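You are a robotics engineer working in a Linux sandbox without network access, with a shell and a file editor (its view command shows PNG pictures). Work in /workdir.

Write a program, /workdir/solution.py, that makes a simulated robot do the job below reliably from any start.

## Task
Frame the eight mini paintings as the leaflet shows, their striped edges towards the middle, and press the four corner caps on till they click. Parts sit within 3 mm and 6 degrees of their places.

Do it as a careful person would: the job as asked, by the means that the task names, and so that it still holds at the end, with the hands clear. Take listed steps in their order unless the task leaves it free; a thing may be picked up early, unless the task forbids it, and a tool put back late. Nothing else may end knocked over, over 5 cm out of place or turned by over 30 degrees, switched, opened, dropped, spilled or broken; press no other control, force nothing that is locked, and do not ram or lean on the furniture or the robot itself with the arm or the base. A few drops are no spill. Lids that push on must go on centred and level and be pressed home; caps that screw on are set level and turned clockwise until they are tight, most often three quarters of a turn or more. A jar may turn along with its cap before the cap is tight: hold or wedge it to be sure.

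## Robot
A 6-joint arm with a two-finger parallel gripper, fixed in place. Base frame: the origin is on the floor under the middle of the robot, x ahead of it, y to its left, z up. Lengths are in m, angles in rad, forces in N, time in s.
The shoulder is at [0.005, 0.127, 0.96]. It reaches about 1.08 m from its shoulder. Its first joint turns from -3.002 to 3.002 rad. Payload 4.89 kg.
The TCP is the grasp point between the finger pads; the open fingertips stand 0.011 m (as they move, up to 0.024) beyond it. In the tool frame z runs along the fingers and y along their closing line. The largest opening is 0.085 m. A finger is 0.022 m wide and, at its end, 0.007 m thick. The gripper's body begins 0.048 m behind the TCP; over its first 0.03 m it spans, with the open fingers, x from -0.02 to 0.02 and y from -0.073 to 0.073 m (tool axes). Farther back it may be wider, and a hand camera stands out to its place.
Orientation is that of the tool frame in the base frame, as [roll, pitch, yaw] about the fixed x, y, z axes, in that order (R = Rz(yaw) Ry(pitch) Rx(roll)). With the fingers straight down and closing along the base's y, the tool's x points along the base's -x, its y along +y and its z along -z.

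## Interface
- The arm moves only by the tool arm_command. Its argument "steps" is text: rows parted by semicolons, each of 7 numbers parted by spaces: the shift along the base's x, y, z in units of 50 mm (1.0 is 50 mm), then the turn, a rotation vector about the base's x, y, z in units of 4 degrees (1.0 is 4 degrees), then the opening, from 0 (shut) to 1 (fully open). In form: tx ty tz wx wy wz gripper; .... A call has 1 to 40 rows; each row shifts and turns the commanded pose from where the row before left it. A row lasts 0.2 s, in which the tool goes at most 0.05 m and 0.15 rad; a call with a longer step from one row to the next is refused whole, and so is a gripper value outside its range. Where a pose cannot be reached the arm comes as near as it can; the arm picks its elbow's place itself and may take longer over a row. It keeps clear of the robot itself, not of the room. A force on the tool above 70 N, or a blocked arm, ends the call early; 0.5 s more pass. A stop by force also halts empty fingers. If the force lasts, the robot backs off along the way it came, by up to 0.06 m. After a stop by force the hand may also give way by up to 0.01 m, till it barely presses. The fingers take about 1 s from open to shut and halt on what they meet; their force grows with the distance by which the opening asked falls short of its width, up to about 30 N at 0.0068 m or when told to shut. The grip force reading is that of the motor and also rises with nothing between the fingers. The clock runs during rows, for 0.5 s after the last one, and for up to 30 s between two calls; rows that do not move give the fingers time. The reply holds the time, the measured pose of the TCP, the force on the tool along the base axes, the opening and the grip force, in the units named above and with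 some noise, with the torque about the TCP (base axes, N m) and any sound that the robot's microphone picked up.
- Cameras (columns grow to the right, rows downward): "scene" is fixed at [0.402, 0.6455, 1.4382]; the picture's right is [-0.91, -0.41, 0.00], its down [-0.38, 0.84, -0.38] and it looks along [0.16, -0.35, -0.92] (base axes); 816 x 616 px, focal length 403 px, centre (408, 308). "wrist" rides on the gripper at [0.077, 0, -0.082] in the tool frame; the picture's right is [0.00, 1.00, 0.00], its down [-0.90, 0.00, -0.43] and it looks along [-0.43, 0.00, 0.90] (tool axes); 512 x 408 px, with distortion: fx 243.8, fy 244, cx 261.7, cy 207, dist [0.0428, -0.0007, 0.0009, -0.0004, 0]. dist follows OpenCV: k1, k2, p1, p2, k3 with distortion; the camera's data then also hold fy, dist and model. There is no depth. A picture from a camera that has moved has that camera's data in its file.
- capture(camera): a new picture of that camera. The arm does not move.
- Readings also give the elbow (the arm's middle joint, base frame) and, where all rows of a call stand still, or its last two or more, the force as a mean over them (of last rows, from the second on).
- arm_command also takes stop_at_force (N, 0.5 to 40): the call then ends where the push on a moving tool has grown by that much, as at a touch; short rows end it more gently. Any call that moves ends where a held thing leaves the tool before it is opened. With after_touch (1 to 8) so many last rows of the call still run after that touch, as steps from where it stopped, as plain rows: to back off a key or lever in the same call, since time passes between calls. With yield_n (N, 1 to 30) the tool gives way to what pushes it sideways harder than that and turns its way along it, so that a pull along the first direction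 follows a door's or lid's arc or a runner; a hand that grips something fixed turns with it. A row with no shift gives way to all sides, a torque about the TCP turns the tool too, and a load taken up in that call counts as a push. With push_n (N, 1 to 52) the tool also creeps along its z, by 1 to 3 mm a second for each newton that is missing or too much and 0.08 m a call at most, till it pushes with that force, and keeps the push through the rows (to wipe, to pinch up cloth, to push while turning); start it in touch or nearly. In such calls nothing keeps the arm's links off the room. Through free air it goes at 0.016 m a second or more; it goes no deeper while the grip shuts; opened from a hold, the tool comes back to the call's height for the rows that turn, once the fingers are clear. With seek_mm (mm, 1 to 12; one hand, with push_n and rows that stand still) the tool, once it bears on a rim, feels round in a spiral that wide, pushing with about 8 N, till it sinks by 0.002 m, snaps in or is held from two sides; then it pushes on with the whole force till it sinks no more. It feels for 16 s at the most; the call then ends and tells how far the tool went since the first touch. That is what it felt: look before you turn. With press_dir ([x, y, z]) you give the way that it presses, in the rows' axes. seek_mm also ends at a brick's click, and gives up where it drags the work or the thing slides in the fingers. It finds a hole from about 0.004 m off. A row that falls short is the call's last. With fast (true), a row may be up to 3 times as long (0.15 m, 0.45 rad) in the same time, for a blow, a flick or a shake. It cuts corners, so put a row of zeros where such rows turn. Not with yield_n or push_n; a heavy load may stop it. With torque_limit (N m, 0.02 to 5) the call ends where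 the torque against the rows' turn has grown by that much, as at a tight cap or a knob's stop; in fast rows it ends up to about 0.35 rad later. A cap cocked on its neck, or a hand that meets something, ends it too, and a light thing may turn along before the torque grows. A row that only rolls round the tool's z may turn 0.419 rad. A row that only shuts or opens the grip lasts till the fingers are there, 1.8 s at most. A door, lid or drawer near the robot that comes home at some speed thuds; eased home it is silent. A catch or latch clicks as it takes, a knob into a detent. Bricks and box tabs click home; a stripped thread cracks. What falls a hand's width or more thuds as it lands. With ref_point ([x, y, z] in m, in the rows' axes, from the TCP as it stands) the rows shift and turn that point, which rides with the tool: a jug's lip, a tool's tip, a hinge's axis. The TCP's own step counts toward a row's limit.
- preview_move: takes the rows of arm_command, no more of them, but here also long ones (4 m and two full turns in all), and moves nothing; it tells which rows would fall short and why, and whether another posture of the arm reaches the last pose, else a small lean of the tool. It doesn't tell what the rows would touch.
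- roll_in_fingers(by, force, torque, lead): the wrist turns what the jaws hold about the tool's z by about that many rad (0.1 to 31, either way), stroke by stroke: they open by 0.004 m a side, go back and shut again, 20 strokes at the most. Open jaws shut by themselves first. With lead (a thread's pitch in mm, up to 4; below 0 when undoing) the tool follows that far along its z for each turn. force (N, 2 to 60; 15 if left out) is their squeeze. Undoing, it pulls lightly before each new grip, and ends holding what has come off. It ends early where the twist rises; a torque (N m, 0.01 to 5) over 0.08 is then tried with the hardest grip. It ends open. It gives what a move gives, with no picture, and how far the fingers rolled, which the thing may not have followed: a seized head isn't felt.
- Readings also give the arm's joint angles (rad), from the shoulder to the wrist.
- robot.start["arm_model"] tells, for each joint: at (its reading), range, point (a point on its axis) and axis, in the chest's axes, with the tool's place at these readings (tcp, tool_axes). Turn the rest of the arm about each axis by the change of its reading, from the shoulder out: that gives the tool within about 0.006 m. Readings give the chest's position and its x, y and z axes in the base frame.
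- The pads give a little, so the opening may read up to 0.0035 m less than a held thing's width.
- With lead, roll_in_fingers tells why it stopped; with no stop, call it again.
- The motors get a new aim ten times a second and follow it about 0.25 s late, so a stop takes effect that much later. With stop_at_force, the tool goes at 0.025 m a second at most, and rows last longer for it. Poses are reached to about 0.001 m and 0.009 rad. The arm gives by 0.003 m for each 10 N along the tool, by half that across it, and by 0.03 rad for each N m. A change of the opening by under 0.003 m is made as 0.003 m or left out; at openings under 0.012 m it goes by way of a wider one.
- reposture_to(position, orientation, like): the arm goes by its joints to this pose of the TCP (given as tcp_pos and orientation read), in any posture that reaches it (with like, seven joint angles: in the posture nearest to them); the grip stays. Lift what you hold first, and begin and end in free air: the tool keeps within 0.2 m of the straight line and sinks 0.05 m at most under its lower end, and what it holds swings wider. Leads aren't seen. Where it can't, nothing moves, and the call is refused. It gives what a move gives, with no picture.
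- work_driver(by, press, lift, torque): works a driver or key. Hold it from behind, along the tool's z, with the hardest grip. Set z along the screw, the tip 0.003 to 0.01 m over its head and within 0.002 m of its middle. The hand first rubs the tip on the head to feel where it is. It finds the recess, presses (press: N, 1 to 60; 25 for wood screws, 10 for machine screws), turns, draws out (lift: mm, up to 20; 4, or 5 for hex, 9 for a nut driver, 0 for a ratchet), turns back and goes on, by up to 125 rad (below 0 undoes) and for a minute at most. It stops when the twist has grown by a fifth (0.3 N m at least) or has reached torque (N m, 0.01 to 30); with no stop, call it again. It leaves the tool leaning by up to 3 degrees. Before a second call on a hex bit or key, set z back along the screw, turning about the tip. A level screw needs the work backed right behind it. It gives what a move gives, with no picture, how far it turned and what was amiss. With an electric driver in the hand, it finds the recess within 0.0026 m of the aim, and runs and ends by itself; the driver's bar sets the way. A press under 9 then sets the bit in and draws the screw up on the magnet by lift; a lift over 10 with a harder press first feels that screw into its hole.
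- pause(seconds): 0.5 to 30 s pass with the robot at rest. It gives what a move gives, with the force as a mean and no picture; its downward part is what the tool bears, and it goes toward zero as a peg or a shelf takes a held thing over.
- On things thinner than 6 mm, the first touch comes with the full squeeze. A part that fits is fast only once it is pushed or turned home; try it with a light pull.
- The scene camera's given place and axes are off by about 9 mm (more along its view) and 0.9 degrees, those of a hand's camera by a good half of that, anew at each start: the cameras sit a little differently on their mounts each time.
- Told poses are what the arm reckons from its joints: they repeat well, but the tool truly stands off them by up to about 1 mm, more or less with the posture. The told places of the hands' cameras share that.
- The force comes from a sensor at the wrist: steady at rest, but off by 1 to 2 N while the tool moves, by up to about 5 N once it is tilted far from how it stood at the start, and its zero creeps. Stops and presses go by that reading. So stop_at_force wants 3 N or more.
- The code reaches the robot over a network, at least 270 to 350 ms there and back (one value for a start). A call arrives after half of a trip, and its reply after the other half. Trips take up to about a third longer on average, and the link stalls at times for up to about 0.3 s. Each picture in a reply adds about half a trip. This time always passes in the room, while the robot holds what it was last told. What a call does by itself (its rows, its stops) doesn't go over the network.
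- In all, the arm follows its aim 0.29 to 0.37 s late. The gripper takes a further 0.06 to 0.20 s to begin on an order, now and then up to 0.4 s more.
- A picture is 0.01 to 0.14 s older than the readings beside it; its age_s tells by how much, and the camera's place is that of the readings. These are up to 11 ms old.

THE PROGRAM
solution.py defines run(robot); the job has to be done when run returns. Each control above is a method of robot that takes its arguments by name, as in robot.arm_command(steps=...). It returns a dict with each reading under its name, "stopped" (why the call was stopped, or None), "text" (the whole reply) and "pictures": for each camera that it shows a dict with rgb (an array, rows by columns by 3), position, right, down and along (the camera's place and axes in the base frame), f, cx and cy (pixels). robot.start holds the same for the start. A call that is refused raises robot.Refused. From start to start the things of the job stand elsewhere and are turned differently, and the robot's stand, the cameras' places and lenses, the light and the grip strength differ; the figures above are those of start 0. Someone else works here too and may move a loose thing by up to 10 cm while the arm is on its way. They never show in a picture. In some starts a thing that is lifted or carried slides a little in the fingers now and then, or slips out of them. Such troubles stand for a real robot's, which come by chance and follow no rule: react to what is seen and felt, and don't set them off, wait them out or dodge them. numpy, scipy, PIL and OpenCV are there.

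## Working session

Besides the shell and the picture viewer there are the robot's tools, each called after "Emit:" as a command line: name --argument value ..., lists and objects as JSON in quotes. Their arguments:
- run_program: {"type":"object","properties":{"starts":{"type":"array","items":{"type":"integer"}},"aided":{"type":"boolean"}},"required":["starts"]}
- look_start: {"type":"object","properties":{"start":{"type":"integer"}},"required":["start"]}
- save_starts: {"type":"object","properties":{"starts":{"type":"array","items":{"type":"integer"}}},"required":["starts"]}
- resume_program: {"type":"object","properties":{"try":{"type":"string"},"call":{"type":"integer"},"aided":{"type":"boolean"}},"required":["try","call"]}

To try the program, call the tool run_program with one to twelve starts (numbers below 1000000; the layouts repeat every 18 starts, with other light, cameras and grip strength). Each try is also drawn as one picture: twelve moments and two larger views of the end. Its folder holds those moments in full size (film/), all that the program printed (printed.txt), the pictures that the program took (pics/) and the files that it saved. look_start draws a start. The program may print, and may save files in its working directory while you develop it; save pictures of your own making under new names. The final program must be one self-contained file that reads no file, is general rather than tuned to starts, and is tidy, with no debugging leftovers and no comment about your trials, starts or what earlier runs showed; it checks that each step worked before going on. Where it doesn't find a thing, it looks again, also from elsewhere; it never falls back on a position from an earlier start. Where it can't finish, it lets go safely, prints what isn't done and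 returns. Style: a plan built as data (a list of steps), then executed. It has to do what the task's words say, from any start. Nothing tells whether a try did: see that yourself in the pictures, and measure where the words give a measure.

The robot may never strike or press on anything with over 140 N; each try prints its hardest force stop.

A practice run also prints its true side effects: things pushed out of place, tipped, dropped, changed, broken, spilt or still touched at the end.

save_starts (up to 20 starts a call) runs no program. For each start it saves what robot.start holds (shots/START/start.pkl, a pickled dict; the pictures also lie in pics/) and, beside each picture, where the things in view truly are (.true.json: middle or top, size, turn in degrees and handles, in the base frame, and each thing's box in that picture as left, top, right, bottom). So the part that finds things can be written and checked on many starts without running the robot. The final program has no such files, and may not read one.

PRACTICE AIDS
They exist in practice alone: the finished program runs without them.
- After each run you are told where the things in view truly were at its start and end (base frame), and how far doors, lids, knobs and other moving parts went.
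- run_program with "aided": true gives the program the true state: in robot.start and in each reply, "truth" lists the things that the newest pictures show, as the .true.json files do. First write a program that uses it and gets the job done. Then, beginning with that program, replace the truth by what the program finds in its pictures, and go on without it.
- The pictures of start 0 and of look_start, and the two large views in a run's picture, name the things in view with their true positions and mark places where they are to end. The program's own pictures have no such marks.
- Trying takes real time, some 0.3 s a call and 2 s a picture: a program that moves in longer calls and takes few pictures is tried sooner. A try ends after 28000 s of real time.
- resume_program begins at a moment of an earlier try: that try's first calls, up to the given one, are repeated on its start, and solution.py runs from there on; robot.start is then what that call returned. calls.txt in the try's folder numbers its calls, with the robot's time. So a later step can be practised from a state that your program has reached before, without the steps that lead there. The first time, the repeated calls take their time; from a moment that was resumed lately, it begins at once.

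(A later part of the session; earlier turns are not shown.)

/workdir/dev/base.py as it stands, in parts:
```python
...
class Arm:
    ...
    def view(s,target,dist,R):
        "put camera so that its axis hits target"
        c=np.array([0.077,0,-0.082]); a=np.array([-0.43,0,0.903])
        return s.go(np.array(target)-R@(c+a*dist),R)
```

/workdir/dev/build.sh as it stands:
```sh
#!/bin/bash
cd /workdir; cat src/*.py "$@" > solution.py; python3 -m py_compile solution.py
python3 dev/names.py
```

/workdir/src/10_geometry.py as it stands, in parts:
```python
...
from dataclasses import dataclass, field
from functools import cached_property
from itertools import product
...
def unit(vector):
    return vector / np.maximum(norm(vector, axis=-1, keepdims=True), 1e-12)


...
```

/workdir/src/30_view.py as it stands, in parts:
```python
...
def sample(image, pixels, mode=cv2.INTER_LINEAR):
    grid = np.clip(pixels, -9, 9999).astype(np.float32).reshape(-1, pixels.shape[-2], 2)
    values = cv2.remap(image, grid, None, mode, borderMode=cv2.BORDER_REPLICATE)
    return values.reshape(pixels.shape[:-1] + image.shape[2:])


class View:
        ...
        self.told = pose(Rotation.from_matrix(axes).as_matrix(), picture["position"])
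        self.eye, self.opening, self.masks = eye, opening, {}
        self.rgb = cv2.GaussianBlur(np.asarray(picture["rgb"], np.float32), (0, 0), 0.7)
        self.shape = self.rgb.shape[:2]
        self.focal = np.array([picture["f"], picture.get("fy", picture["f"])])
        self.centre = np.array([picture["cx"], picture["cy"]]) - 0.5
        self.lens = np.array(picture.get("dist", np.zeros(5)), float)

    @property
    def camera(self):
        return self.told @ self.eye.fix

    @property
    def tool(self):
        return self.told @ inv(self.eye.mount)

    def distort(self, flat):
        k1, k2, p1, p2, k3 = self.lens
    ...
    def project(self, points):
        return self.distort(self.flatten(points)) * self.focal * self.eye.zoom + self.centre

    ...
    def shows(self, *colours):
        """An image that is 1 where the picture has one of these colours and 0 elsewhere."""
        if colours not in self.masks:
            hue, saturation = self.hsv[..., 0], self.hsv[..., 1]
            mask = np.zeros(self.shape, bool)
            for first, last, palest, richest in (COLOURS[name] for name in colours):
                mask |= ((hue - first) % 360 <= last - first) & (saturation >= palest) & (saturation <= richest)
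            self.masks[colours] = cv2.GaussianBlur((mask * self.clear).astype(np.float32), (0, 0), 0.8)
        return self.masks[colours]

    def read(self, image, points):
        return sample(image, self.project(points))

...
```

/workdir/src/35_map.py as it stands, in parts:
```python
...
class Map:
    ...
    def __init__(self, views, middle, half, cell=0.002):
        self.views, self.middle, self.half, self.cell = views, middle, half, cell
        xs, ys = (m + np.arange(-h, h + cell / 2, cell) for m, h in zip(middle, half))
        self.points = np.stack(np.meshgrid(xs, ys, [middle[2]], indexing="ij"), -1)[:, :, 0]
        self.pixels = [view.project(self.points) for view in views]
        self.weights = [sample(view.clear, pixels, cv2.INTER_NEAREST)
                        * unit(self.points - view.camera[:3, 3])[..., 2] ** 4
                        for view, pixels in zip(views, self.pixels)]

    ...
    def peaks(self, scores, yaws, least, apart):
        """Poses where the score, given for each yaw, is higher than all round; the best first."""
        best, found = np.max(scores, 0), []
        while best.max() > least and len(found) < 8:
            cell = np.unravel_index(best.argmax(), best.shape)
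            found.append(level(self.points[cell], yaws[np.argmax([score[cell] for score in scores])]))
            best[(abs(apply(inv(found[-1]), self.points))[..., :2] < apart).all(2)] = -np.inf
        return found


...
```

```bash
cd /workdir && cat src/45_parts.py src/47_board.py
```

```text
# ---------------------------------------------------------------- the loose parts
# A part's frame lies in its middle, with z up as it sits in the finished picture frame.

LEVEL = [0.005] * 3 + [0, 0, 0.1]
LOOSE = [0.005] * 3 + [0.1] * 3


@dataclass
class Fit:
    """A pose and the share of the model's edges that the pictures bear out."""
    at: np.ndarray
    share: float


def best_fit(fits, favourite=None, bonus=0.04):
    best = max(fits, key=lambda f: f.share)
    return favourite if favourite and favourite.share + bonus > best.share else best


class Kind:
    """What the parts of one kind look like and how they are handled."""
    name: str
    size: np.ndarray
    solids: list            # convex pieces of the part
    colours: tuple
    turns: tuple            # turns about its z that leave it the same
    offsets: dict           # how far from its middle it may be gripped, with the cost of each
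    spare_offsets = {}      # further ones, good enough to move it into the open
    bite: float             # how far below its top the fingertips go
    carry: float            # how far above the mat it is carried
    entry: float            # how far above its seat it meets the pad or the pegs
    convincing = 0.6        # the share of its edges that the pictures have to bear out
    guided = 0.0068         # from this far above its seat it slides home by itself
    top_edges = np.zeros((0, 2, 3))     # the two ends of each edge that stands out once it is fitted
    tipping = "y", 75       # the tool axis and the angle by which it is tipped onto another face

    def placed(self, at):
        return [apply(at, solid) for solid in self.solids]

    def probes(self):
        x, y, z = self.size / 2 / MM
        return box(np.linspace(-x, x, int(x / 12) + 2), np.linspace(-y, y, int(y / 12) + 2), (-z, z))

    def facing(self, at):
        """The tool's yaw for close-up pictures."""
        return heading(at[:3, 3] - FIRST_AXIS)

    def right_way(self, views, at):
        """Whether the part at a pose has the right face up, where its outline does not tell."""
        return True

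    def fitted(self, views, guess, spread, reaches, hidden=()):
        masks = [view.clear * (1 - view.cover(hidden, 1)) for view in views]

        def edges(at, reach):
            return [e for view, mask in zip(views, masks) for e in self.edges(view, at, reach, mask)]

        at = fit(edges, guess, spread, reaches)
        return Fit(at, agreement(edges(at, 2), at))

    def levelled(self, views, rough):
        """The rough pose moved to the height at which the pictures agree best on the part's colour."""
        def accord(at):
            area = Map(views, at[:3, 3], [min(self.size[0], 0.04) + 0.012] * 2)
            share = area.shows(*self.colours)
            return (share ** 2).sum() / (share.sum() + 1) - 0.5 * abs(at[2, 3] - rough[2, 3])

        sight = rough[:3, 3] - np.mean([view.camera[:3, 3] for view in views], 0)
        return max((shift(*sight / sight[2] * rise * MM) @ rough for rise in range(-12, 46, 3)), key=accord)

    @cached_property
    def skin(self):
        """Evenly spread points on the faces of a box round the part, and their normals."""
        counts = np.ceil(self.size / 0.007).astype(int)
        cells = ((np.array(list(np.ndindex(*counts))) + 0.5) / counts - 0.5) * self.size
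        normals = np.vstack([np.eye(3), -np.eye(3)])
        faces = [np.unique(cells * (1 - abs(normal)) + normal * self.size / 2, axis=0) for normal in normals]
        return np.vstack(faces), np.repeat(normals, [len(face) for face in faces], 0)

    def evidence(self, view, poses):
        """For each pose and each point of the skin, how much the picture speaks for or against it."""
        return view.read(1.7 * view.shows(*self.colours) - np.float32(0.7) * view.clear, apply(poses, self.skin[0]))

    def by_silhouette(self, views, poses):
        """A random search from some poses for the ten whose visible faces best cover the part's colour."""
        def cover(tries):
            return sum((self.evidence(view, tries) * np.maximum(
                unit((inv(tries) @ view.camera)[:, :3, 3]) @ self.skin[1].T, 0)).sum(1) for view in views)

        chance, poses = np.random.default_rng(0), np.array(poses)
        spread = np.r_[[0.005] * 3, [0.01 / np.delete(self.size, axis).max() for axis in range(3)]]
        for count in np.geomspace(150, 10, 15).round().astype(int):
            steps = chance.normal(0, spread * (count / 150) ** 0.5, (max(600 // len(poses), 1), 6))
            tries = poses[:, None] @ np.array([np.eye(4), *map(nudge, steps)])
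            covers = cover(tries.reshape(-1, 4, 4)).reshape(len(poses), -1)
            poses = tries[np.arange(len(poses)), covers.argmax(1)][np.argsort(-covers.max(1))[:count]]
        return poses


class Painting(Kind):
    """Its stripes run along the edge at -x."""
    size = np.array([51, 51, 16]) * MM
    solids = [box((-25.4, 25.4), (-25.4, 25.4), (-8, 8))]
    top_edges = box((-14, 25.4), (-25.4, 25.4), (8,))[[[0, 2], [2, 3], [3, 1]]]
    turns, offsets, tipping = (0,), {0: 0, -0.012: 3, 0.012: 3}, ("y", 82)
    bite, carry, entry = 0.013, 0.04, 0.0105
    gazes = Gaze(0.19, ahead=2, aside=-22), Gaze(0.19, ahead=8, aside=20), Gaze(0.19, ahead=27, aside=-8)

    def __init__(self, colour):
        self.colours, self.name = (colour,), f"{colour} painting"

    def spot(self, area, without):
        """By its paint; where glare has washed that out, by a navy band with no other paint beside it."""
        radius = np.hypot(*area.stencil(0.056))
        inside, around = np.maximum(27 - radius, 0), abs(radius - 48) < 7
        by_paint = mean_over(area.shows(*self.colours, without=without), inside, around, 1.0)
        others = mean_over(area.shows(*(p for p in PAINTS if p not in self.colours)), radius < 45, around, 0)
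        by_band = mean_over(area.shows("navy", without=without), inside, around, 2.0) - 3 * np.maximum(others - 0.09, 0)
        return area.peaks([np.maximum(by_paint, by_band + 0.18)], [0], 0.25, 0.05)

    def stripe_match(self, view, poses):
        """From 0 to 2.5: how well the picture has the colour field, white line and navy band at each pose."""
        def read(image, xs):
            return view.read(image, apply(poses, box(xs, np.linspace(-23, 23, 9), (8,))))

        pale = view.rgb.min(2)
        copper, white, navy = (read(pale, [x]) for x in (-10, -14, -20))
        line = np.clip((white - np.maximum(copper, navy)) / (white + 10), -0.1, 0.25).mean(1) * 4
        paint = read(view.shows(*self.colours), np.linspace(-4, 23, 6)).mean(1)
        return line + paint + read(view.shows("navy", "grey"), (-19, -23)).mean(1) / 2

    def right_way(self, views, at):
        return max(self.stripe_match(view, at[None])[0] for view in views) > 1.5

    def edges(self, view, at, reach, mask):
        return [search(within(box_edges(view, at, self.solids[0]), at, mask), at, view.rgb, reach, 5)]

    def evidence(self, view, poses):
        x, _, z = self.skin[0].T / MM
        bands = view.read(view.shows("navy"), apply(poses, self.skin[0])) * (x < -15)
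        paint = super().evidence(view, poses)
        return np.where((z > 7) & (x < -8), bands - 0.6 * paint - 0.25, paint)

    def by_stripes(self, views, rough):
        """The level pose at which the pictures best show the stripes."""
        shifts = np.array([shift(x * MM, y * MM, -0.005) for x in range(-19, 24, 2) for y in range(-12, 13, 3)])
        poses = np.vstack([level(rough[:3, 3], yaw) @ shifts for yaw in range(0, 360, 6)])
        match = np.array([self.stripe_match(view, poses) for view in views])
        clearest, best = np.unravel_index(match.argmax(), match.shape)
        sight = unit((poses[best] - views[clearest].camera)[:3, 3])
        poses = np.array([shift(*sight * depth * MM) @ poses[best] @ shift(y=y * MM)
                          for depth in range(-16, 17, 2) for y in range(-4, 5)])
        return poses[sum(self.stripe_match(view, poses) for view in views).argmax()]

    def colour_at(self, views, at):
        """The paint at a pose, judged by its richest pixels, since glare pales and shifts it."""
        def amount(colour):
            return sum((view.shows(colour) * weight).sum() for view, weight in zip(views, weights))

        painted = apply(at, box((-6, 25), (-25, 25), (-8, 8)))
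        weights = [view.cover([painted], -1) * view.hsv[..., 1] ** 3 for view in views]
        return max(PAINTS + ("wood", "rail"), key=amount)

    def measure(self, views, rough, expected):
        """Stripes that do not show are taken to face down or, on a painting that stands, as expected."""
        guess = self.by_stripes(views, rough)
        found = best_fit(self.fitted(views, shift(z=z) @ guess, LEVEL, (6, 4, 3, 2, 2)) for z in (0, -0.004, 0.004))
        if found.share < 0.88:
            tilted = [found.at @ turn("z", way) @ turn("x", 13) @ turn("z", -way) for way in range(0, 360, 45)]
            tumbled = self.by_silhouette(views, [
                level(rough[:3, 3], way) @ turn("y", tilt) @ turn("z", twist)
                for way, tilt, twist in product(range(0, 360, 40), (0, 20, 40, 90, 150, 180), range(0, 360, 30))])
            found = best_fit([self.fitted(views, at, LOOSE, (6, 4, 3, 2, 2)) for at in (*tilted, *tumbled)], found)
        poses = np.array([found.at @ turn("x", a) @ turn("z", b) for a in (0, 180) for b in range(0, 360, 90)])
        facing = np.array([poses[:, :3, 2] @ unit((view.camera - found.at)[:3, 3]) for view in views])
        match = (np.array([self.stripe_match(view, poses) for view in views]) * (facing > 0.15)).max(0)
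        unseen = poses[:, :2, 2] @ expected[:2, 2] - facing.max(0)
        at = poses[(match if match.max() > 1.6 else unseen).argmax()]
        return Fit(at, found.share * (self.colour_at(views, at) in self.colours))


class Rail(Kind):
    """It runs along x and ends in two tongues of half its height, each with a hole."""
    colours, turns, tipping = ("rail",), (0, 180), ("x", 52)
    bite, carry, convincing = 0.016, 0.055, 0.65

    def __init__(self, name, length, tongue, offsets, spare_offsets):
        self.name, self.size, self.tongue = name, np.array([length, 20, 20]) * MM, tongue
        self.offsets, self.spare_offsets = offsets, spare_offsets
        self.end, self.entry = length / 2, (18 - tongue[0]) * MM
        self.solids = [box((-self.end, self.end), (-10, 10), tongue),
                       box((20.5 - self.end, self.end - 20.5), (-10, 10), (-tongue[1], -tongue[0]))]
        self.top_edges = box((22 - self.end, self.end - 22), (-10, 10), (10,))[[[0, 2], [1, 3]]]
        distance = 0.15 + length * MM / 4
        self.gazes = Gaze(distance, ahead=-6), Gaze(distance, ahead=13), Gaze(distance + 0.01, ahead=30)

    def facing(self, at):
        outward = super().facing(at)
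        return outward + wrap(heading(at[:3, 0]) + 90 - outward, 180)

    def spot(self, area, without):
        brown, yaws, scores = area.shows("rail", without=without), range(-90, 90, 3), []
        for yaw in yaws:
            x, y = map(abs, area.stencil(self.end * MM + 0.03, yaw))
            inside = np.clip(self.end + 2 - x, 0, 4) * np.clip(14 - y, 0, 8)
            around = (x < self.end) * (abs(y - 23) < 4) + 6 * (abs(x - self.end - 9) < 6) * (y < 10)
            scores.append(mean_over(brown, inside, around, 1.0))
        return area.peaks(scores, yaws, 0.4, (self.size[0] - 0.02, 0.018))

    def edges(self, view, at, reach, mask):
        rim = within(outline(view, at, self.solids, 2.0), at, mask)
        ends = abs(rim.points[:, 0]) > (self.end - 28) * MM
        found = [search(rim.only(ends | (np.arange(len(ends)) % 6 == 0)), at, view.rgb, reach, 4)]
        eye = apply(inv(at), view.camera[:3, 3])
        for side, (face, radius, outward) in product((1, -1), zip(self.tongue, (4.8, 3.3), (-1, 1))):
            hole = rings([(radius, face)]) + (side * (self.end - 10) * MM, 0, 0)
            if outward * unit(eye - hole[0])[2] > 0.3:
                ring = within(outline(view, at, [hole], 1.0), at, mask)
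                found.append(search(ring, at, -view.rgb[..., 0], reach, 3))
        return found

    def measure(self, views, rough, _expected):
        """Its share is pulled down by the worse end, since one end fits a rail of the other length too."""
        found = best_fit(self.fitted(views, rough @ shift(x), LEVEL, (7, 4, 3, 2, 2)) for x in (0, -0.008, 0.008))
        if found.share < 0.88:
            found = best_fit([self.fitted(views, found.at @ turn("x", roll), LOOSE, (8, 5, 3, 2, 2))
                              for roll in range(0, 360, 30)], found)
        if found.share < 0.8:
            leaning = [rough @ shift(x) @ turn("y", pitch) @ turn("x", roll)
                       for x, pitch, roll in product((-0.02, 0, 0.02), range(-20, 21, 5), (0, 30, 60))]
            found = best_fit([self.fitted(views, at @ turn("x", roll), LOOSE, (8, 5, 3, 2, 2))
                              for at in self.by_silhouette(views, leaning)[:3] for roll in range(0, 360, 45)], found)
        halves = [apply(found.at, box((0, side * (self.end + 10)), (-15, 15), (-15, 15))) for side in (1, -1)]
        ends = [self.fitted(views, found.at, LOOSE, (), [hidden]).share for hidden in halves]
        return Fit(found.at, (found.share + min(ends)) / 2)


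class Cap(Kind):
    """A copper cylinder with a shallow dome on top and a hole below."""
    name, colours, turns = "corner cap", ("copper",), range(0, 360, 15)
    size = np.array([17, 17, 15]) * MM
    solids = [rings([(8.45, -7.5), (8.45, 5.6), (7.4, 6.7), (4, 7.5)], 24)]
    offsets = {0: 0, -0.004: 2, 0.004: 2, -0.008: 4, 0.008: 4}
    bite, carry, entry, guided, convincing = 0.0125, 0.028, 0.008, 0.0042, 0.55
    gazes = Gaze(0.17, ahead=0, aside=-22), Gaze(0.17, ahead=8, aside=24), Gaze(0.18, ahead=30, aside=-4)

    def spot(self, area, without):
        radius = np.hypot(*area.stencil(0.026))
        copper = area.shows("copper", without=without)
        return area.peaks([mean_over(copper, np.clip(11 - radius, 0, 4), abs(radius - 19) < 4, 2.5)], [0], 0.2, 0.014)

    def edges(self, view, at, reach, mask):
        return [search(within(outline(view, at, self.solids, 1.5), at, mask), at, view.redness, reach, 4)]

    def hole_contrast(self, views, at):
        """How much darker than its rim the middle of the lower end is, where a picture has that end."""
        contrasts = []
        for view in views:
            if at[:3, 2] @ unit((at - view.camera)[:3, 3]) > 0.35:
                hole, rim = (np.median(view.read(view.rgb, apply(at, rings([(r, -7.5)])))[:, 0]) for r in (1.6, 6.3))
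                contrasts.append(1 - hole / (rim + 1))
        return np.median(contrasts) - 0.2 if contrasts else 0.0

    def measure(self, views, rough, _expected):
        fits = [self.fitted(views, rough, [0.005] * 3 + [0] * 3, (6, 4, 3, 2))]
        lying = [fits[0].at @ turn("z", yaw) @ turn("y", 90) for yaw in range(0, 180, 30)]
        fits += [self.fitted(views, at, [0.005] * 3 + [0.3, 0, 0], (4, 3, 2, 2)) for at in lying]
        found = best_fit(fits)
        if found.share < 0.8:
            found = best_fit([self.fitted(views, f.at, [0.005] * 3 + [0.5, 0.5, 0], (3, 3, 2, 2)) for f in fits],
                             found, 0.1)
        ends = [self.fitted(views, found.at @ turn("x", a), [0.005] * 3 + [0] * 3, (2, 2)) for a in (0, 180)]
        return max(ends, key=lambda f: f.share + self.hole_contrast(views, f.at))


LONG_RAIL = Rail("long rail", 320, (-10, 0), {-0.063: 0, -0.08: 6}, {0: 0, -0.125: 5})
SHORT_RAIL = Rail("short rail", 188, (0, 10), {0: 0, -0.025: 3, -0.05: 8}, {0.04: 8, -0.065: 6})
CAP = Cap()


# ---------------------------------------------------------------- the backing board
# Its frame lies in the middle of its underside, x away from the robot and y to the left.

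MAT_HEIGHT, MAT_THICKNESS = 0.75, 0.009
BOARD_TOP, RAIL_TOP, PEG_TOP = 0.018, 0.038, 0.046
PITCH, PEG_X, PEG_Y = 0.066, 0.084, 0.150
LANE_X, LANE_Y = 0.145, 0.215
PAD_PLACES = [(row * PITCH, column * PITCH, 0) for row in (0.5, -0.5) for column in (1.5, 0.5, -0.5, -1.5)]
PEG_PLACES = [(a * PEG_X, b * PEG_Y, 0) for a in (1, -1) for b in (1, -1)]
PLATE = box((-94, 94), (-160, 160), (0, 18))
PADS = [np.vstack([box((-15, 15), (-15, 15), (18, 24)), box((-12.7, 12.7), (-12.7, 12.7), (28.2,))]) + place
        for place in PAD_PLACES]


def peg(place, foot):
    return rings([(3, foot / MM), (3, 44.5), (2.3, 46)]) + place


def spot_board(view, height):
    """The board's rough pose from its eight bright squares on black, or None."""
    area = Map([view], (0.62, 0.25, height + 0.028), (0.5, 0.8), cell=0.005)
    bright = area.blend(lambda v: np.minimum(v.rgb.max(2) + np.ptp(v.rgb, axis=2), 220))
    yaws, scores = range(-90, 90, 3), []
    for yaw in yaws:
        local = np.stack(area.stencil(0.16, yaw), -1) * MM
        from_pad = abs(local[:, :, None] - np.array(PAD_PLACES)[:, :2]).max(3).min(2)
        pads, gaps = from_pad < 0.014, (from_pad > 0.028) & (abs(local) < (0.072, 0.138)).all(2)
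        mean, square = (mean_over(layer, pads | gaps, gaps, 0) for layer in (bright, bright ** 2))
        scores.append(mean_over(bright, pads, gaps, 1) / np.sqrt(np.maximum(square - mean ** 2, 100)) / 2)
    return next((shift(z=-0.028) @ at for at in area.peaks(scores, yaws, 0.68, 0.3)), None)


def one_pad_off(at):
    """A rough pose and its neighbours, which look the same where a picture has only part of the board."""
    return [at @ shift(y=k * PITCH) for k in (0, 1, -1)]


@dataclass(eq=False)
class Seat:
    """Where on the board a part belongs."""
    name: str
    kind: Kind
    at: np.ndarray


class Board:
    """The board and the parts that have been put on it."""

    def __init__(self, at):
        self.at, self.filled = at, []

    def pose_of(self, seat):
        return self.at @ seat.at

    def parts(self, colours=None):
        return [solid for seat in self.filled if colours in (None, seat.kind.colours)
                for solid in seat.kind.placed(self.pose_of(seat))]

    def holds(self, kind, at):
        return any(seat.kind is kind and norm((self.pose_of(seat) - at)[:3, 3]) < 0.008 for seat in self.filled)

    def approach(self, seat, start):
        """Places by which a part comes near its seat, ending where the camera has the pad or the pegs in view.

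        A cap goes round the outside, since it could not be got out of the gaps between the paintings.
        """
        (x, y, _), goal = apply(inv(self.at), start), seat.at[:3, 3]
        lane = np.sign(goal[1]) * LANE_Y
        way = [(LANE_X, -lane, goal[2]), (LANE_X, lane, goal[2]), (goal[0], lane, goal[2])]
        if isinstance(seat.kind, Rail):
            way = [goal - 0.025 * unit(goal * [1, 1, 0])]
        elif seat.kind is not CAP or self.lies_under(start, 0.01):
            way = [goal]
        elif y / lane > 0.8:
            way = way[2:]
        elif x > LANE_X:
            way = way[1:]
        return apply(self.at, np.array(way) * [1, 1, 0])

    def lies_under(self, points, margin):
        return (abs(apply(inv(self.at), points)) < PLATE.max(0) + margin)[..., :2].all(-1)

    def skyline(self, points):
        """How high the board with its parts and pegs stands at or near each point."""
        x, y, _ = abs(apply(inv(self.at), points)).T
        tops = [solid[:, 2].max() - self.at[2, 3] for solid in self.parts()] + [PADS[0][:, 2].max()]
        return np.where(np.hypot(x - PEG_X, y - PEG_Y) < 0.025, max(PEG_TOP, *tops),
                        self.lies_under(points, 0.02) * min(max(tops), RAIL_TOP))

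    def top_at(self, place):
        """The height up to which parts cover a place on the board."""
        solids = [apply(inv(self.at), solid) for solid in self.parts()]
        return max([BOARD_TOP] + [s[:, 2].max() for s in solids if (s.min(0) < place)[:2].all()
                                  and (s.max(0) > place)[:2].all()])

    def solids(self):
        return [apply(self.at, s) for s in [PLATE, *PADS, *(peg(p, BOARD_TOP) for p in PEG_PLACES)]] + self.parts()

    def edge_finder(self, view, hidden=(), margin=4):
        """A function that finds the edges of the bare pads, the pegs, the parts' tops and the rim for a pose."""
        free = view.open_area(margin) * (1 - view.cover([*hidden, *self.parts(CAP.colours)], margin))
        bare = free * (1 - view.cover(self.parts(), 2))
        pads = [pad for pad, place in zip(PADS, PAD_PLACES) if self.top_at(place) == BOARD_TOP]
        pegs = [peg(place, self.top_at(place)) for place in PEG_PLACES if self.top_at(place) < PEG_TOP]
        rails = [apply(s.at, solid) for s in self.filled if isinstance(s.kind, Rail) for solid in s.kind.solids]
        lines = np.array([line for seat in self.filled for line in apply(seat.at, seat.kind.top_edges)])
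        red = view.rgb[..., 0].copy()

        def edges(at, reach):
            found = [search(within(outline(view, at, [pad]), at, bare), at, red, reach, 5) for pad in pads]
            found += [search(within(outline(view, at, [p], 1.5), at, free), at, red, min(reach, 5), 5) for p in pegs]
            rims = [outline(view, at, [PLATE * [0.997, 0.998, 1]] + rails, 8.0)]
            if len(lines):
                rims.append(along_lines(view, at, lines[:, 0], lines[:, 1], 6.0))
            return found + [search(within(joined(rims), at, free), at, view.rgb, reach, 4)]

        return edges

    def fitted(self, views, guess, hidden=(), reaches=(4, 3, 2, 2)):
        """The board's pose; edges that would be lost by a shift along x or along y count twice in its share."""
        finders = [self.edge_finder(view, hidden) for view in views]

        def edges(at, reach):
            return [found for finder in finders for found in finder(at, reach)]

        at = fit(edges, guess, [0.003, 0.003, 0, 0, 0, 0.02], reaches)
        here, *beside = (agreement(edges(p, 2), p) for p in (at, at @ shift(x=0.007), at @ shift(y=0.007)))
        return Fit(at, 2 * here - max(beside))

    def calibrate(self, views):
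        """Finds the wrist camera's true seat together with the board's pose; tells whether that worked."""
        eye, guess, seen = views[0].eye, self.at, []
        for view in views:
            finder, rough = self.edge_finder(view, margin=25), spot_board(view, guess[2, 3])
            nearby = [] if rough is None else [at for at in one_pad_off(rough) if norm((at - guess)[:3, 3]) < 0.03]
            rough = (nearby + [guess])[0]
            seen += finder(fit(finder, rough, [0.02] * 3 + [0.03] * 3, (10, 8, 5, 3)), 2)

        def misses(x):
            eye.fix, eye.zoom, self.at = nudge(x[:6]), 1 + x[12], guess @ nudge(x[6:12])
            return np.concatenate([edges.misses(self.at) for edges in seen])

        spread = [0.02] * 3 + [0.03] * 3 + [0.1] * 3 + [0, 0, 0.2, 0.001]
        best = minimise(misses, minimise(misses, np.zeros(13), spread, 20.0), spread, 0.5)
        worked = np.sum(abs(misses(best)) < 1.0) > 0.6 * sum(edges.sought for edges in seen)
        if not worked:
            eye.fix, eye.zoom = np.eye(4), 1.0
        return worked

    def balance_colours(self, views):
        """Sets the camera's white balance so that the bare board is neutral."""
        spots = apply(self.at, [(x, y, BOARD_TOP) for x in (-0.072, 0.072) for y in np.arange(-0.1, 0.1, 0.002)])
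        black = np.vstack([view.read(view.rgb, spots)[view.sees(spots)] for view in views])
        views[0].eye.balance = np.median(black.mean(1, keepdims=True) / (black + 1e-3), 0).astype(np.float32)
```

```bash
cd /workdir && cat dev/ed.py && python3 - <<'EOF'
import re
def sub(f,a,b):
    s=open(f).read(); assert s.count(a)==1,(f,a,s.count(a)); open(f,'w').write(s.replace(a,b))
v='src/30_view.py'
sub(v,'''    @cached_property
    def hsv(self):''','''    @property
    def hsv(self):''')
sub(v,'''            hue, saturation = self.hsv[..., 0], self.hsv[..., 1]
''','''            hue, saturation, _ = cv2.split(self.hsv)
''')
sub(v,'''            self.masks[colours] = cv2.GaussianBlur((mask * self.clear).astype(np.float32), (0, 0), 0.8)
        return self.masks[colours]
''','''            self.masks[colours] = mask * self.clear
        return cv2.GaussianBlur(self.masks[colours].astype(np.float32), (0, 0), 0.8)
''')
m='src/35_map.py'
sub(m,'''        self.pixels = [view.project(self.points) for view in views]
        self.weights = [sample(view.clear, pixels, cv2.INTER_NEAREST)
                        * unit(self.points - view.camera[:3, 3])[..., 2] ** 4
''','''        self.pixels = [view.project(self.points).astype(np.float32) for view in views]
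        self.weights = [sample(view.clear, pixels, cv2.INTER_NEAREST)
                        * unit(self.points - view.camera[:3, 3])[..., 2].astype(np.float32) ** 4
''')
sub(m,'np.max(scores, 0), []','reduce(np.maximum, scores), []')
sub('src/10_geometry.py','import cached_property','import cached_property, reduce')
EOF
dev/build.sh; python3 dev/rerun.py solution.py runs/026_start62 & python3 dev/rerun.py solution.py runs/026_start63; wait
```

```text
def sub(f,a,b,n=1):
    s=open(f).read(); assert s.count(a)>=1,(f,a); open(f,'w').write(s.replace(a,b) if n==0 else s.replace(a,b,n))
def between(f,start,end,new):
    s=open(f).read(); i=s.index(start); j=s.index(end,i) if end else len(s); open(f,'w').write(s[:i]+new+s[j:])
The paintings are framed and all four caps have clicked.
calls 531 worst diff 0.000 base 79 mean rss 216 peak 265 cpu 69 longest gap 6.2 [84, 117, 237, 219, 219, 224, 229, 229, 229, 229, 223, 228, 227, 227]
Trying the purple painting again: the fingers did not close squarely on it.
Trying the left rail again: it slipped out of the fingers.
Trying the right rail again: the fingers met something above it.
Trying the right rail again: the fingers met something above it.
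Trying the far left cap again: the fingers met something above it.
Trying the far left cap again: the fingers met something above it.
The paintings are framed and all four caps have clicked.
calls 763 worst diff 0.000 base 79 mean rss 221 peak 263 cpu 130 longest gap 6.1 [84, 118, 237, 247, 219, 223, 226, 227, 227, 227, 228, 228, 228, 228, 228, 229, 230, 231, 231, 230]
```

View /workdir/runs/027_start68/film.png

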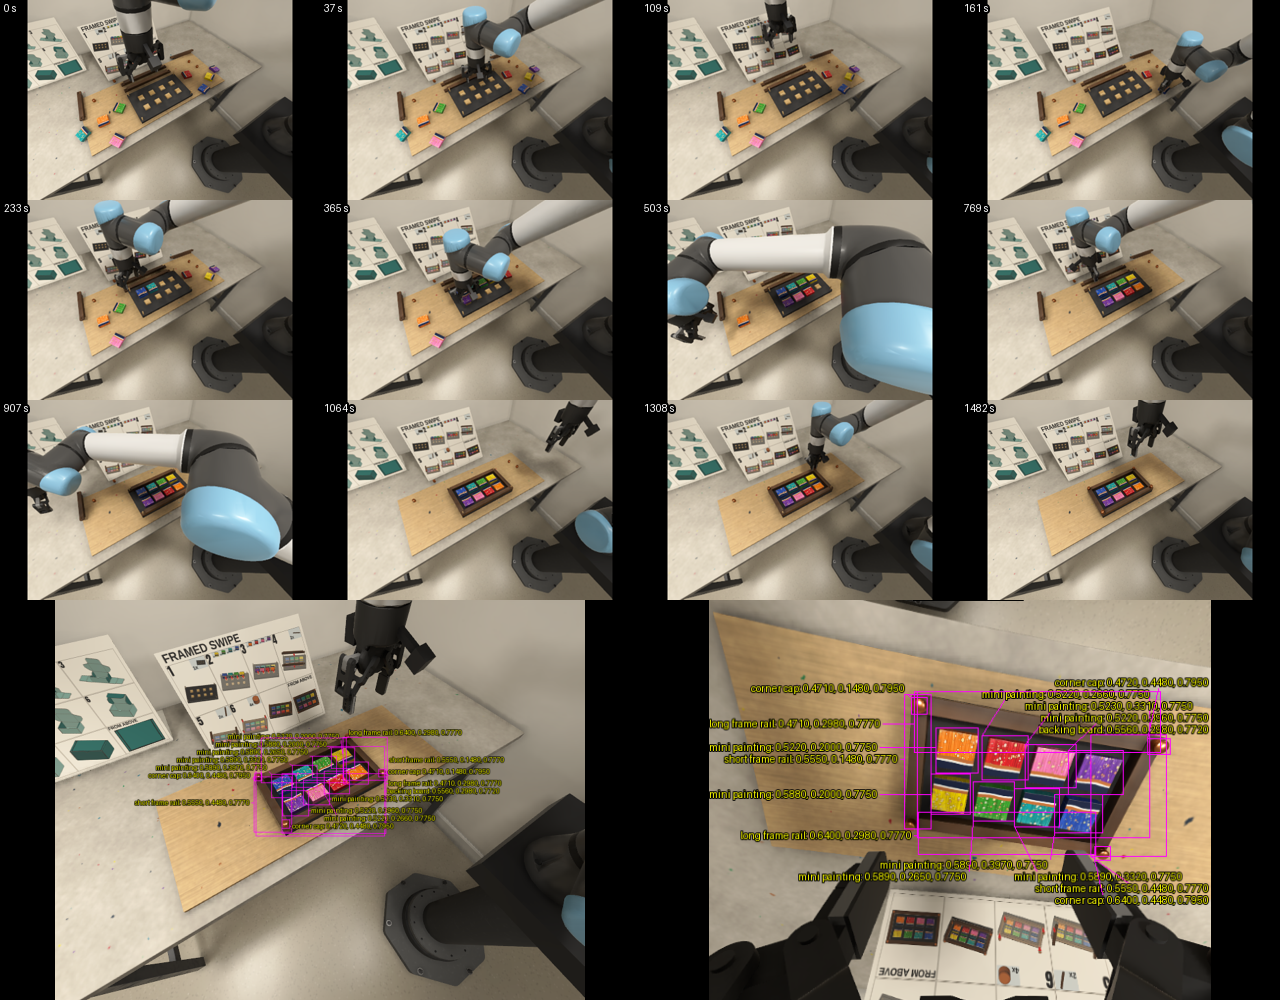

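```bash
cd /workdir && cp solution.py tmp/final_v2.py && dev/build.sh dev/trace.py; cat src/50_arm.py src/20_hand.py; sed -n 40,90p src/10_geometry.py; cat dev/lg.sh; dev/lg.sh 026_start63 455 500 | cut -c1-230;  dev/lg.sh 026_start63 558 600 | cut -c1-230
```

```text
unused ['extra']


# ---------------------------------------------------------------- moving the arm

class Arm:
    """Commands the robot and keeps its latest readings."""

    def __init__(self, robot):
        self.robot, self.eye, self.clicks = robot, Eye(), 0
        self.held, self.in_hand = None, np.eye(4)
        self.note(robot.start)
        self.opening = min(self.width, WIDEST)
        self.eye.mount = inv(self.tool) @ self.look().told

    @property
    def held_at(self):
        return self.tool @ self.in_hand

    def load(self):
        return self.held.placed(self.held_at) if self.held else []

    def note(self, reply):
        self.stopped, self.width = reply["stopped"], reply["gripper_width"]
        self.tool = pose(Rotation.from_euler("xyz", reply["orientation"]).as_matrix(), reply["tcp_pos"])
        self.clicks += any(sound in str(reply.get("heard")) for sound in ("snap", "click"))
        if self.held and (self.width < 0.01 or "left the tool" in str(self.stopped)):
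            self.held = None
            raise Trouble("it slipped out of the fingers", self.held_at)

    def run(self, poses, rests=0, **options):
        """Goes through the poses, one row each; tells whether the move was stopped on the way."""
        poses = list(poses) or [self.tool]
        poses += poses[-1:] * rests
        for first in range(0, len(poses), 40):
            chain, rows = [self.tool] + poses[first:first + 40], []
            for a, b in zip(chain, chain[1:]):
                spin = Rotation.from_matrix(b[:3, :3] @ a[:3, :3].T).as_rotvec()
                row = *(b[:3, 3] - a[:3, 3]) / 0.05, *np.degrees(spin) / 4, self.opening / WIDEST
                rows.append(" ".join(f"{value:.5f}" for value in row))
            try:
                self.note(self.robot.arm_command(steps=";".join(rows), **options))
            except self.robot.Refused as refusal:
                raise Trouble(f"the robot refused a move: {refusal}") from refusal
            if self.stopped:
                return True
        return False

    def move(self, *goals, stride=0.04, **options):
        """Goes to each goal in turn on a straight line."""
        poses = []
        for start, goal in zip((self.tool,) + goals, goals):
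            way = goal[:3, 3] - start[:3, 3]
            spin = as_step(inv(start) @ goal) * [0, 0, 0, 1, 1, 1]
            count = int(max(norm(way) / stride, norm(spin) / 0.14)) + 1
            poses += [shift(*way * k / count) @ start @ nudge(spin * k / count) for k in range(1, count + 1)]
        return self.run(poses, **options)

    def sink(self, height, stride, force):
        """Goes straight down to a height of the TCP, or till it meets this force."""
        return self.move(shift(z=height - self.tool[2, 3]) @ self.tool, stride=stride, stop_at_force=force)

    def settle(self, goal):
        """Lines the held part up exactly. The arm ignores tiny steps, so each try comes by a detour."""
        probes = apply(self.in_hand, self.held.probes())
        self.move(goal, stride=0.01, rests=1)
        for allowed in np.linspace(0.5, 1.0, 6) * MM:
            if norm((apply(self.tool, probes) - apply(goal, probes))[:, :2], axis=1).max() < allowed:
                return
            aside = shift(*goal[:3, 3] + (0.002, 0.002, 0.004)) @ turn("z", 0.8) @ pose(goal[:3, :3])
            self.move(aside, goal, rests=1)

    def grip(self, opening):
        self.opening = float(np.clip(opening, 0, WIDEST))
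        self.run([], rests=2)

    def look(self):
        return View(self.robot.capture(camera="wrist")["pictures"]["wrist"], self.eye, self.width)

    def viewpoints(self, target, gaze, yaw):
        """Tool poses within reach for a gaze at a target, the nearest and most upright first."""
        outward = heading(target - FIRST_AXIS)
        sight = unit(np.array([-np.tan(np.radians(gaze.ahead)), np.tan(np.radians(gaze.aside)), 1]))
        for further, lean in product((0, 0.015, 0.03, 0.06, 0.1, 0.16), (0, 6, -6, 12, -12, 18, 24, 30, 36, 42, 50)):
            axes = turn("z", outward) @ turn("y", -lean) @ turn("x", gaze.bank) @ turn("z", yaw + gaze.yaw - outward)
            tool = shift(*target) @ axes @ DOWN @ shift(*-self.eye.mount[:3, 3] - (gaze.distance + further) * sight)
            if reachable(tool):
                yield tool


# ---------------------------------------------------------------- the robot's shape and reach

WIDEST = 0.085
DOWN = turn("y", 180)
FIRST_AXIS = np.array([0.06, 0.0, 0.96])
HAND_LENGTH, WRIST_LENGTH, WRIST_OFFSET = 0.242, 0.100, 0.134
SHORTEST_STRETCH, LONGEST_STRETCH, WIDEST_ROLL = 0.17, 0.806, 170


def tip_depth(opening):
    """How far the fingertips stand beyond the TCP."""
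    return np.interp(opening, np.linspace(0, WIDEST, 6), [24.0, 24.2, 23.2, 20.6, 16.9, 10.8]) * MM


def hand_outline(opening):
    """Convex solids, in the tool frame, that cover what the wrist camera sees of the hand."""
    half, tip = opening / 2 / MM, tip_depth(opening) / MM
    knuckle = box((-17, 17), (half + 3, half + 24), (tip - 64, tip - 50))
    finger = [box((-11, 11), (half, half + 7.5), (tip - 38, tip)),
              np.vstack([box((-8, 8), (half + 4, half + 14), (tip - 5,)),
                         box((-13, 13), (half + 1, half + 21), (tip - 52, tip - 40))]),
              np.vstack([knuckle, box((-18, 18), (14, 66), (-90, -72))])]
    return finger + [s * [1, -1, 1] for s in finger] + [box((-30, 32), (-38, 38), (-85, -64))]


def finger_probes(opening):
    """Points on the ends and the backs of the fingers, in the tool frame."""
    half, tip = opening / 2 / MM, tip_depth(opening) / MM
    finger = np.vstack([box((-11, 0, 11), (half + 1, half + 7), (tip,)),
                        box((-8, 0, 8), (half + 14,), (tip - 6,)),
                        box((0,), (half + 18,), (tip - 24, tip - 38))])
    return np.vstack([finger, finger * [1, -1, 1]])


BODY_PROBES = np.vstack([box((-20, 20), (-73, -40, 40, 73), (-48, -78)),
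                         box((60, 96), (-22, 0, 22), (-73, -100)),
                         rings([(45, -95), (50, -140), (55, -190), (60, -242)], 8)])


def wrist_axes(place, along):
    """The axes of the fourth and fifth joint for a tool at this place that points this way."""
    outer = place - HAND_LENGTH * along - FIRST_AXIS
    bearing = np.arctan2(outer[1], outer[0]) - np.arcsin(min(WRIST_OFFSET / np.hypot(*outer[:2]), 1))
    sin, cos = np.sin(bearing), np.cos(bearing)
    fifth = np.array([-along[2] * cos, -along[2] * sin, along[0] * cos + along[1] * sin])
    return np.array([-sin, cos, 0.0]), fifth / norm(fifth)


def roll_of(tool):
    """The angle of the last joint."""
    fifth = wrist_axes(tool[:3, 3], tool[:3, 2])[1]
    return np.degrees(np.arctan2(fifth @ tool[:3, 1], -fifth @ tool[:3, 0]))


def tool_at(place, along, roll):
    fifth = wrist_axes(place, along)[1]
    return pose(np.column_stack([-fifth, np.cross(fifth, along), along]), place) @ turn("z", roll)


def wrist_joints(tool):
    """The middles of the wrist's joints, from the hand towards the elbow."""
    fourth, fifth = wrist_axes(tool[:3, 3], tool[:3, 2])
    return tool[:3, 3] - np.cumsum([HAND_LENGTH * tool[:3, 2], WRIST_LENGTH * fifth, WRIST_OFFSET * fourth], 0)


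def reachable(tool):
    stretch = norm(wrist_joints(tool)[2] - FIRST_AXIS)
    return SHORTEST_STRETCH < stretch < LONGEST_STRETCH and abs(roll_of(tool)) < WIDEST_ROLL


def body_probes(tool):
    """Points on the gripper's body, the camera and the underside of the wrist."""
    return np.vstack([apply(tool, BODY_PROBES), wrist_joints(tool) - 0.08 * UP])


def between(start, end, share):
    """A pose on a way on which the last joint turns evenly and the arm is never overstretched."""
    blend = start + share * (end - start)
    tool = tool_at(blend[:3, 3], unit(blend[:3, 2]), roll_of(start) + share * (roll_of(end) - roll_of(start)))
    arm = wrist_joints(tool)[2] - FIRST_AXIS
    excess = norm(arm) - np.clip(norm(arm), SHORTEST_STRETCH, LONGEST_STRETCH + 0.004)
    return shift(*-excess * unit(arm * [1, 1, 0])) @ tool
    return pose(place=(x, y, z))


def nudge(step):
    """The pose for a shift and a rotation vector (rad), six numbers in all."""
    return pose(cv2.Rodrigues(np.array(step[3:6], float))[0], step[:3])


def as_step(matrix):
    return np.r_[matrix[:3, 3], Rotation.from_matrix(matrix[:3, :3]).as_rotvec()]


def turn(axis, degrees):
    step = np.zeros(6)
    step[3 + "xyz".index(axis)] = np.radians(degrees)
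    return nudge(step)


def apply(matrix, points):
    """The points moved by a pose, or by each of a stack of poses."""
    places = matrix[:3, 3] if matrix.ndim == 2 else matrix[:, None, :3, 3]
    return np.asarray(points) @ matrix[..., :3, :3].swapaxes(-1, -2) + places


def unit(vector):
    return vector / np.maximum(norm(vector, axis=-1, keepdims=True), 1e-12)


def heading(vector):
    return np.degrees(np.arctan2(vector[1], vector[0]))


def wrap(degrees, period=360):
    return (degrees + period / 2) % period - period / 2


def level(place, yaw):
    return shift(*place) @ turn("z", yaw)


def box(xs, ys, zs):
    """Corners of a box whose limits are given in millimetres."""
    return np.array(list(product(xs, ys, zs)), float) * MM


def rings(profile, count=16):
    """Corners of a round body from (radius, height) pairs in millimetres."""
    angles = np.arange(count) * 2 * np.pi / count
    return np.array([(r * np.cos(a), r * np.sin(a), z) for r, z in profile for a in angles]) * MM
#!/bin/bash
awk -F'[][ ]' -v a=$2 -v b=$3 '$2>=a && $2<=b' runs/$1/log.txt | grep -vE "  board|settled" | cut -c1-${4:-200}
[455 960s]   sits right rail False [ 0.63  0.13 -0.65] mm [1.6  1.58 0.67] deg share 0.59 True
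[455 960s]  examine short rail (0.6853 0.1714 0.7770 yaw -0.7 tilt 0.0)
[461 967s]   measure short rail (0.6858 0.1716 0.7821 yaw -0.8 tilt 3.3) share 0.83 
[461 967s]   move final True cost 0.8/0.8 lean 0 tcp [ 0.    0.   18.02] slack 16 roll 4/4 tooltilt 3/0 goal (0.6853 0.1721 0.7770 yaw -0.8 tilt 0.0) cpu 0.1
[465 981s]     {'stop_at_force': 6} [0.6841, 0.1721, 0.8038] F [-0.9, -0.8, 0.2] T [0.09, -0.1, -0.02] w 0.0365 stopped in row 12: the force on the tool c  
[465 981s] Trying the right rail again: the fingers met something above it.
[469 990s]   sits right rail False [ 0.86 -1.15  2.25] mm [ 1.93 -0.54 -0.51] deg share 0.63 True
[473 995s]   sits right rail False [ 0.53  0.24 -1.32] mm [1.78 2.11 0.72] deg share 0.56 True
[473 995s]  examine short rail (0.6858 0.1716 0.7821 yaw -0.8 tilt 3.3)
[479 1002s]   measure short rail (0.6856 0.1713 0.7823 yaw -0.8 tilt 3.6) share 0.80 
[479 1002s]   move final True cost 5.2/5.5 lean 0 tcp [-25.    -0.    18.02] slack 16 roll 4/4 tooltilt 4/0 goal (0.6853 0.1720 0.7770 yaw -0.8 tilt 0.0) cpu 0.2
[483 1018s]     {'stop_at_force': 6} [0.6592, 0.1722, 0.8035] F [-0.8, -0.5, 0.0] T [0.07, -0.1, -0.03] w 0.0365 stopped in row 12: the force on the tool c  
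[483 1018s] Trying the right rail again: the fingers met something above it.
[489 1031s]   sits right rail False [ 2.26 -0.75  2.66] mm [ 1.8  -0.58 -0.37] deg share 0.62 True
[493 1040s]   sits right rail False [ 0.64  0.24 -0.63] mm [1.68 1.76 0.64] deg share 0.56 True
[493 1040s]  examine short rail (0.6856 0.1713 0.7823 yaw -0.8 tilt 3.6)
[499 1048s]   measure short rail (0.6857 0.1715 0.7823 yaw -0.8 tilt 3.4) share 0.82 
[499 1048s]   move final True cost 7.0/10.3 lean -20 tcp [ 8.22 -0.   18.54] slack 16 roll 3/3 tooltilt 17/20 goal (0.6853 0.1720 0.7770 yaw -0.8 tilt 0.0) cpu 0.2
[558 1162s] ===== far left cap
[558 1162s]  examine corner cap (0.5690 0.5610 0.7590 yaw 0.0 tilt 0.0)
[564 1174s]   measure corner cap (0.5675 0.5639 0.7487 yaw 60.0 tilt 90.0) share 0.80 
[564 1174s]   move final False cost 6.7/16.2 lean 0 tcp [ 0.   0.  20.2] slack 16 roll 9/-6 tooltilt 0/0 goal (0.6350 0.5450 0.7575 yaw -95.0 tilt 90.0) cpu 1.4
[568 1186s]     {'stop_at_force': 6} [0.5675, 0.5639, 0.772] F [-0.3, -0.8, 1.3] T [0.12, -0.05, -0.01] w 0.0328 stopped in row 12: the force on the tool c  
[568 1186s] Trying the far left cap again: the fingers met something above it.
[568 1186s]  examine corner cap (0.5675 0.5639 0.7487 yaw 60.0 tilt 90.0)
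[574 1195s]   measure corner cap (0.5675 0.5640 0.7486 yaw 30.0 tilt 90.0) share 0.77 
[574 1195s]   move final False cost 9.1/20.1 lean 0 tcp [ 0.    0.   20.18] slack 16 roll -80/-66 tooltilt 0/0 goal (0.6250 0.5450 0.7575 yaw 100.0 tilt 90.0) cpu 1.7
[578 1208s]     {'stop_at_force': 6} [0.5674, 0.5642, 0.7722] F [-0.1, -0.7, 0.4] T [0.13, 0.03, -0.03] w 0.0312 stopped in row 12: the force on the tool c  
[578 1208s] Trying the far left cap again: the fingers met something above it.
[578 1208s]  examine corner cap (0.5675 0.5640 0.7486 yaw 30.0 tilt 90.0)
[584 1217s]   measure corner cap (0.5676 0.5639 0.7488 yaw 30.0 tilt 90.0) share 0.77 
[584 1217s]   move final False cost 10.7/20.2 lean 10 tcp [-8.2   0.   19.83] slack 16 roll 11/-7 tooltilt 10/10 goal (0.6350 0.5450 0.7575 yaw 36.4 tilt 90.0) cpu 1.3
[589 1231s]     {} [0.5611, 0.5602, 0.7712] F [-0.7, -3.4, 5.3] T [0.01, -0.02, -0.04] w 0.0168 None  [-0.71, -3.38, 4.9]
[589 1231s]   picked; precheck 0.4 mm share 0.85 w 0.0168
[592 1238s]   let go at [-53.23 222.65   8.57]
[595 1244s]  examine corner cap (0.6350 0.5450 0.7575 yaw 36.4 tilt 90.0)
```

Emit:
run_program --starts '[68,72]'

```text
start 68: the program ran to its end; ended at 1155 s after 550 calls; force stops 0; side effects: none; picture: runs/028_start68/film.png
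truly, at the start (base frame, m): backing board middle [0.53, 0.315, 0.772], turned -90.0 degrees; mini painting middle [0.435, 0.07, 0.757], turned -75.0 degrees; mini painting middle [0.534, 0.732, 0.756], turned 21.0 degrees; mini painting middle [0.574, 0.539, 0.757], turned 135.0 degrees; mini painting middle [0.489, -0.026, 0.757], turned -62.0 degrees; mini painting middle [0.525, -0.108, 0.754], turned -87.0 degrees; mini painting middle [0.422, 0.606, 0.757], turned -145.0 degrees; mini painting middle [0.579, 0.085, 0.757], turned -12.0 degrees; mini painting middle [0.547, 0.633, 0.757], turned 86.0 degrees; long frame rail middle [0.667, 0.315, 0.759], turned -90.0 degrees; short frame rail middle [0.695, 0.709, 0.759], turned 174.0 degrees; long frame rail middle [0.719, 0.315, 0.759], turned -90.0 degrees; short frame rail middle [0.76, -0.015, 0.756], turned 83.0 degrees; corner cap middle [0.78, 0.499, 0.747], turned 72.0 degrees; corner cap middle [0.694, 0.643, 0.756], turned -68.0 degrees; corner cap middle [0.603, -0.025, 0.756], turned 10.0 degrees
truly, at the end (base frame, m): backing board middle [0.531, 0.315, 0.772], turned -90.0 degrees; mini painting middle [0.564, 0.415, 0.775], turned -90.0 degrees; mini painting middle [0.564, 0.349, 0.775], turned -90.0 degrees; mini painting middle [0.563, 0.282, 0.775], turned -90.0 degrees; mini painting middle [0.564, 0.216, 0.775], turned -90.0 degrees; mini painting middle [0.497, 0.414, 0.775], turned -90.0 degrees; mini painting middle [0.497, 0.348, 0.775], turned -90.0 degrees; mini painting middle [0.497, 0.282, 0.775], turned -90.0 degrees; mini painting middle [0.497, 0.217, 0.775], turned -90.0 degrees; long frame rail middle [0.615, 0.315, 0.777], turned -90.0 degrees; short frame rail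 middle [0.53, 0.466, 0.777], turned -180.0 degrees; long frame rail middle [0.446, 0.315, 0.777], turned -90.0 degrees; short frame rail middle [0.531, 0.165, 0.777], turned -180.0 degrees; corner cap middle [0.615, 0.465, 0.795], turned -83.0 degrees; corner cap middle [0.447, 0.465, 0.795], turned -68.0 degrees; corner cap middle [0.447, 0.165, 0.795], turned 26.0 degrees

start 72: the program ran to its end; ended at 1225 s after 588 calls; force stops 0; side effects: none; picture: runs/028_start72/film.png
truly, at the start (base frame, m): backing board middle [0.531, 0.354, 0.772], turned -91.0 degrees; mini painting middle [0.629, 0.083, 0.757], turned -23.0 degrees; mini painting middle [0.564, 0.688, 0.757], turned 89.0 degrees; mini painting middle [0.479, 0.577, 0.757], turned 134.0 degrees; mini painting middle [0.567, -0.005, 0.757], turned 4.0 degrees; mini painting middle [0.49, 0.066, 0.757], turned 177.0 degrees; mini painting middle [0.756, 0.718, 0.757], turned 146.0 degrees; mini painting middle [0.408, 0.111, 0.756], turned 116.0 degrees; mini painting middle [0.654, 0.773, 0.754], turned 4.0 degrees; long frame rail middle [0.668, 0.351, 0.759], turned -91.0 degrees; short frame rail middle [0.701, 0.626, 0.759], turned 168.0 degrees; long frame rail middle [0.72, 0.349, 0.759], turned -91.0 degrees; short frame rail middle [0.704, 0.055, 0.759], turned -91.0 degrees; corner cap middle [0.647, 0.562, 0.756], turned -51.0 degrees; corner cap middle [0.551, 0.61, 0.756], turned 141.0 degrees; corner cap middle [0.63, -0.052, 0.756], turned 137.0 degrees
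truly, at the end (base frame, m): backing board middle [0.532, 0.354, 0.772], turned -91.0 degrees; mini painting middle [0.567, 0.453, 0.775], turned -92.0 degrees; mini painting middle [0.566, 0.387, 0.775], turned -91.0 degrees; mini painting middle [0.564, 0.32, 0.775], turned -91.0 degrees; mini painting middle [0.562, 0.255, 0.775], turned -92.0 degrees; mini painting middle [0.501, 0.454, 0.775], turned -89.0 degrees; mini painting middle [0.5, 0.389, 0.775], turned -91.0 degrees; mini painting middle [0.498, 0.322, 0.775], turned -91.0 degrees; mini painting middle [0.496, 0.256, 0.775], turned -91.0 degrees; long frame rail middle [0.616, 0.352, 0.777], turned -91.0 degrees; short frame rail middle [0.535, 0.504, 0.777], turned 178.0 degrees; long frame rail middle [0.447, 0.356, 0.777], turned -91.0 degrees; short frame rail middle [0.528, 0.204, 0.777], turned -1.0 degrees; corner cap middle [0.619, 0.502, 0.795], turned -53.0 degrees; corner cap middle [0.451, 0.506, 0.795], turned 140.0 degrees; corner cap middle [0.444, 0.206, 0.795], turned 166.0 degrees
```

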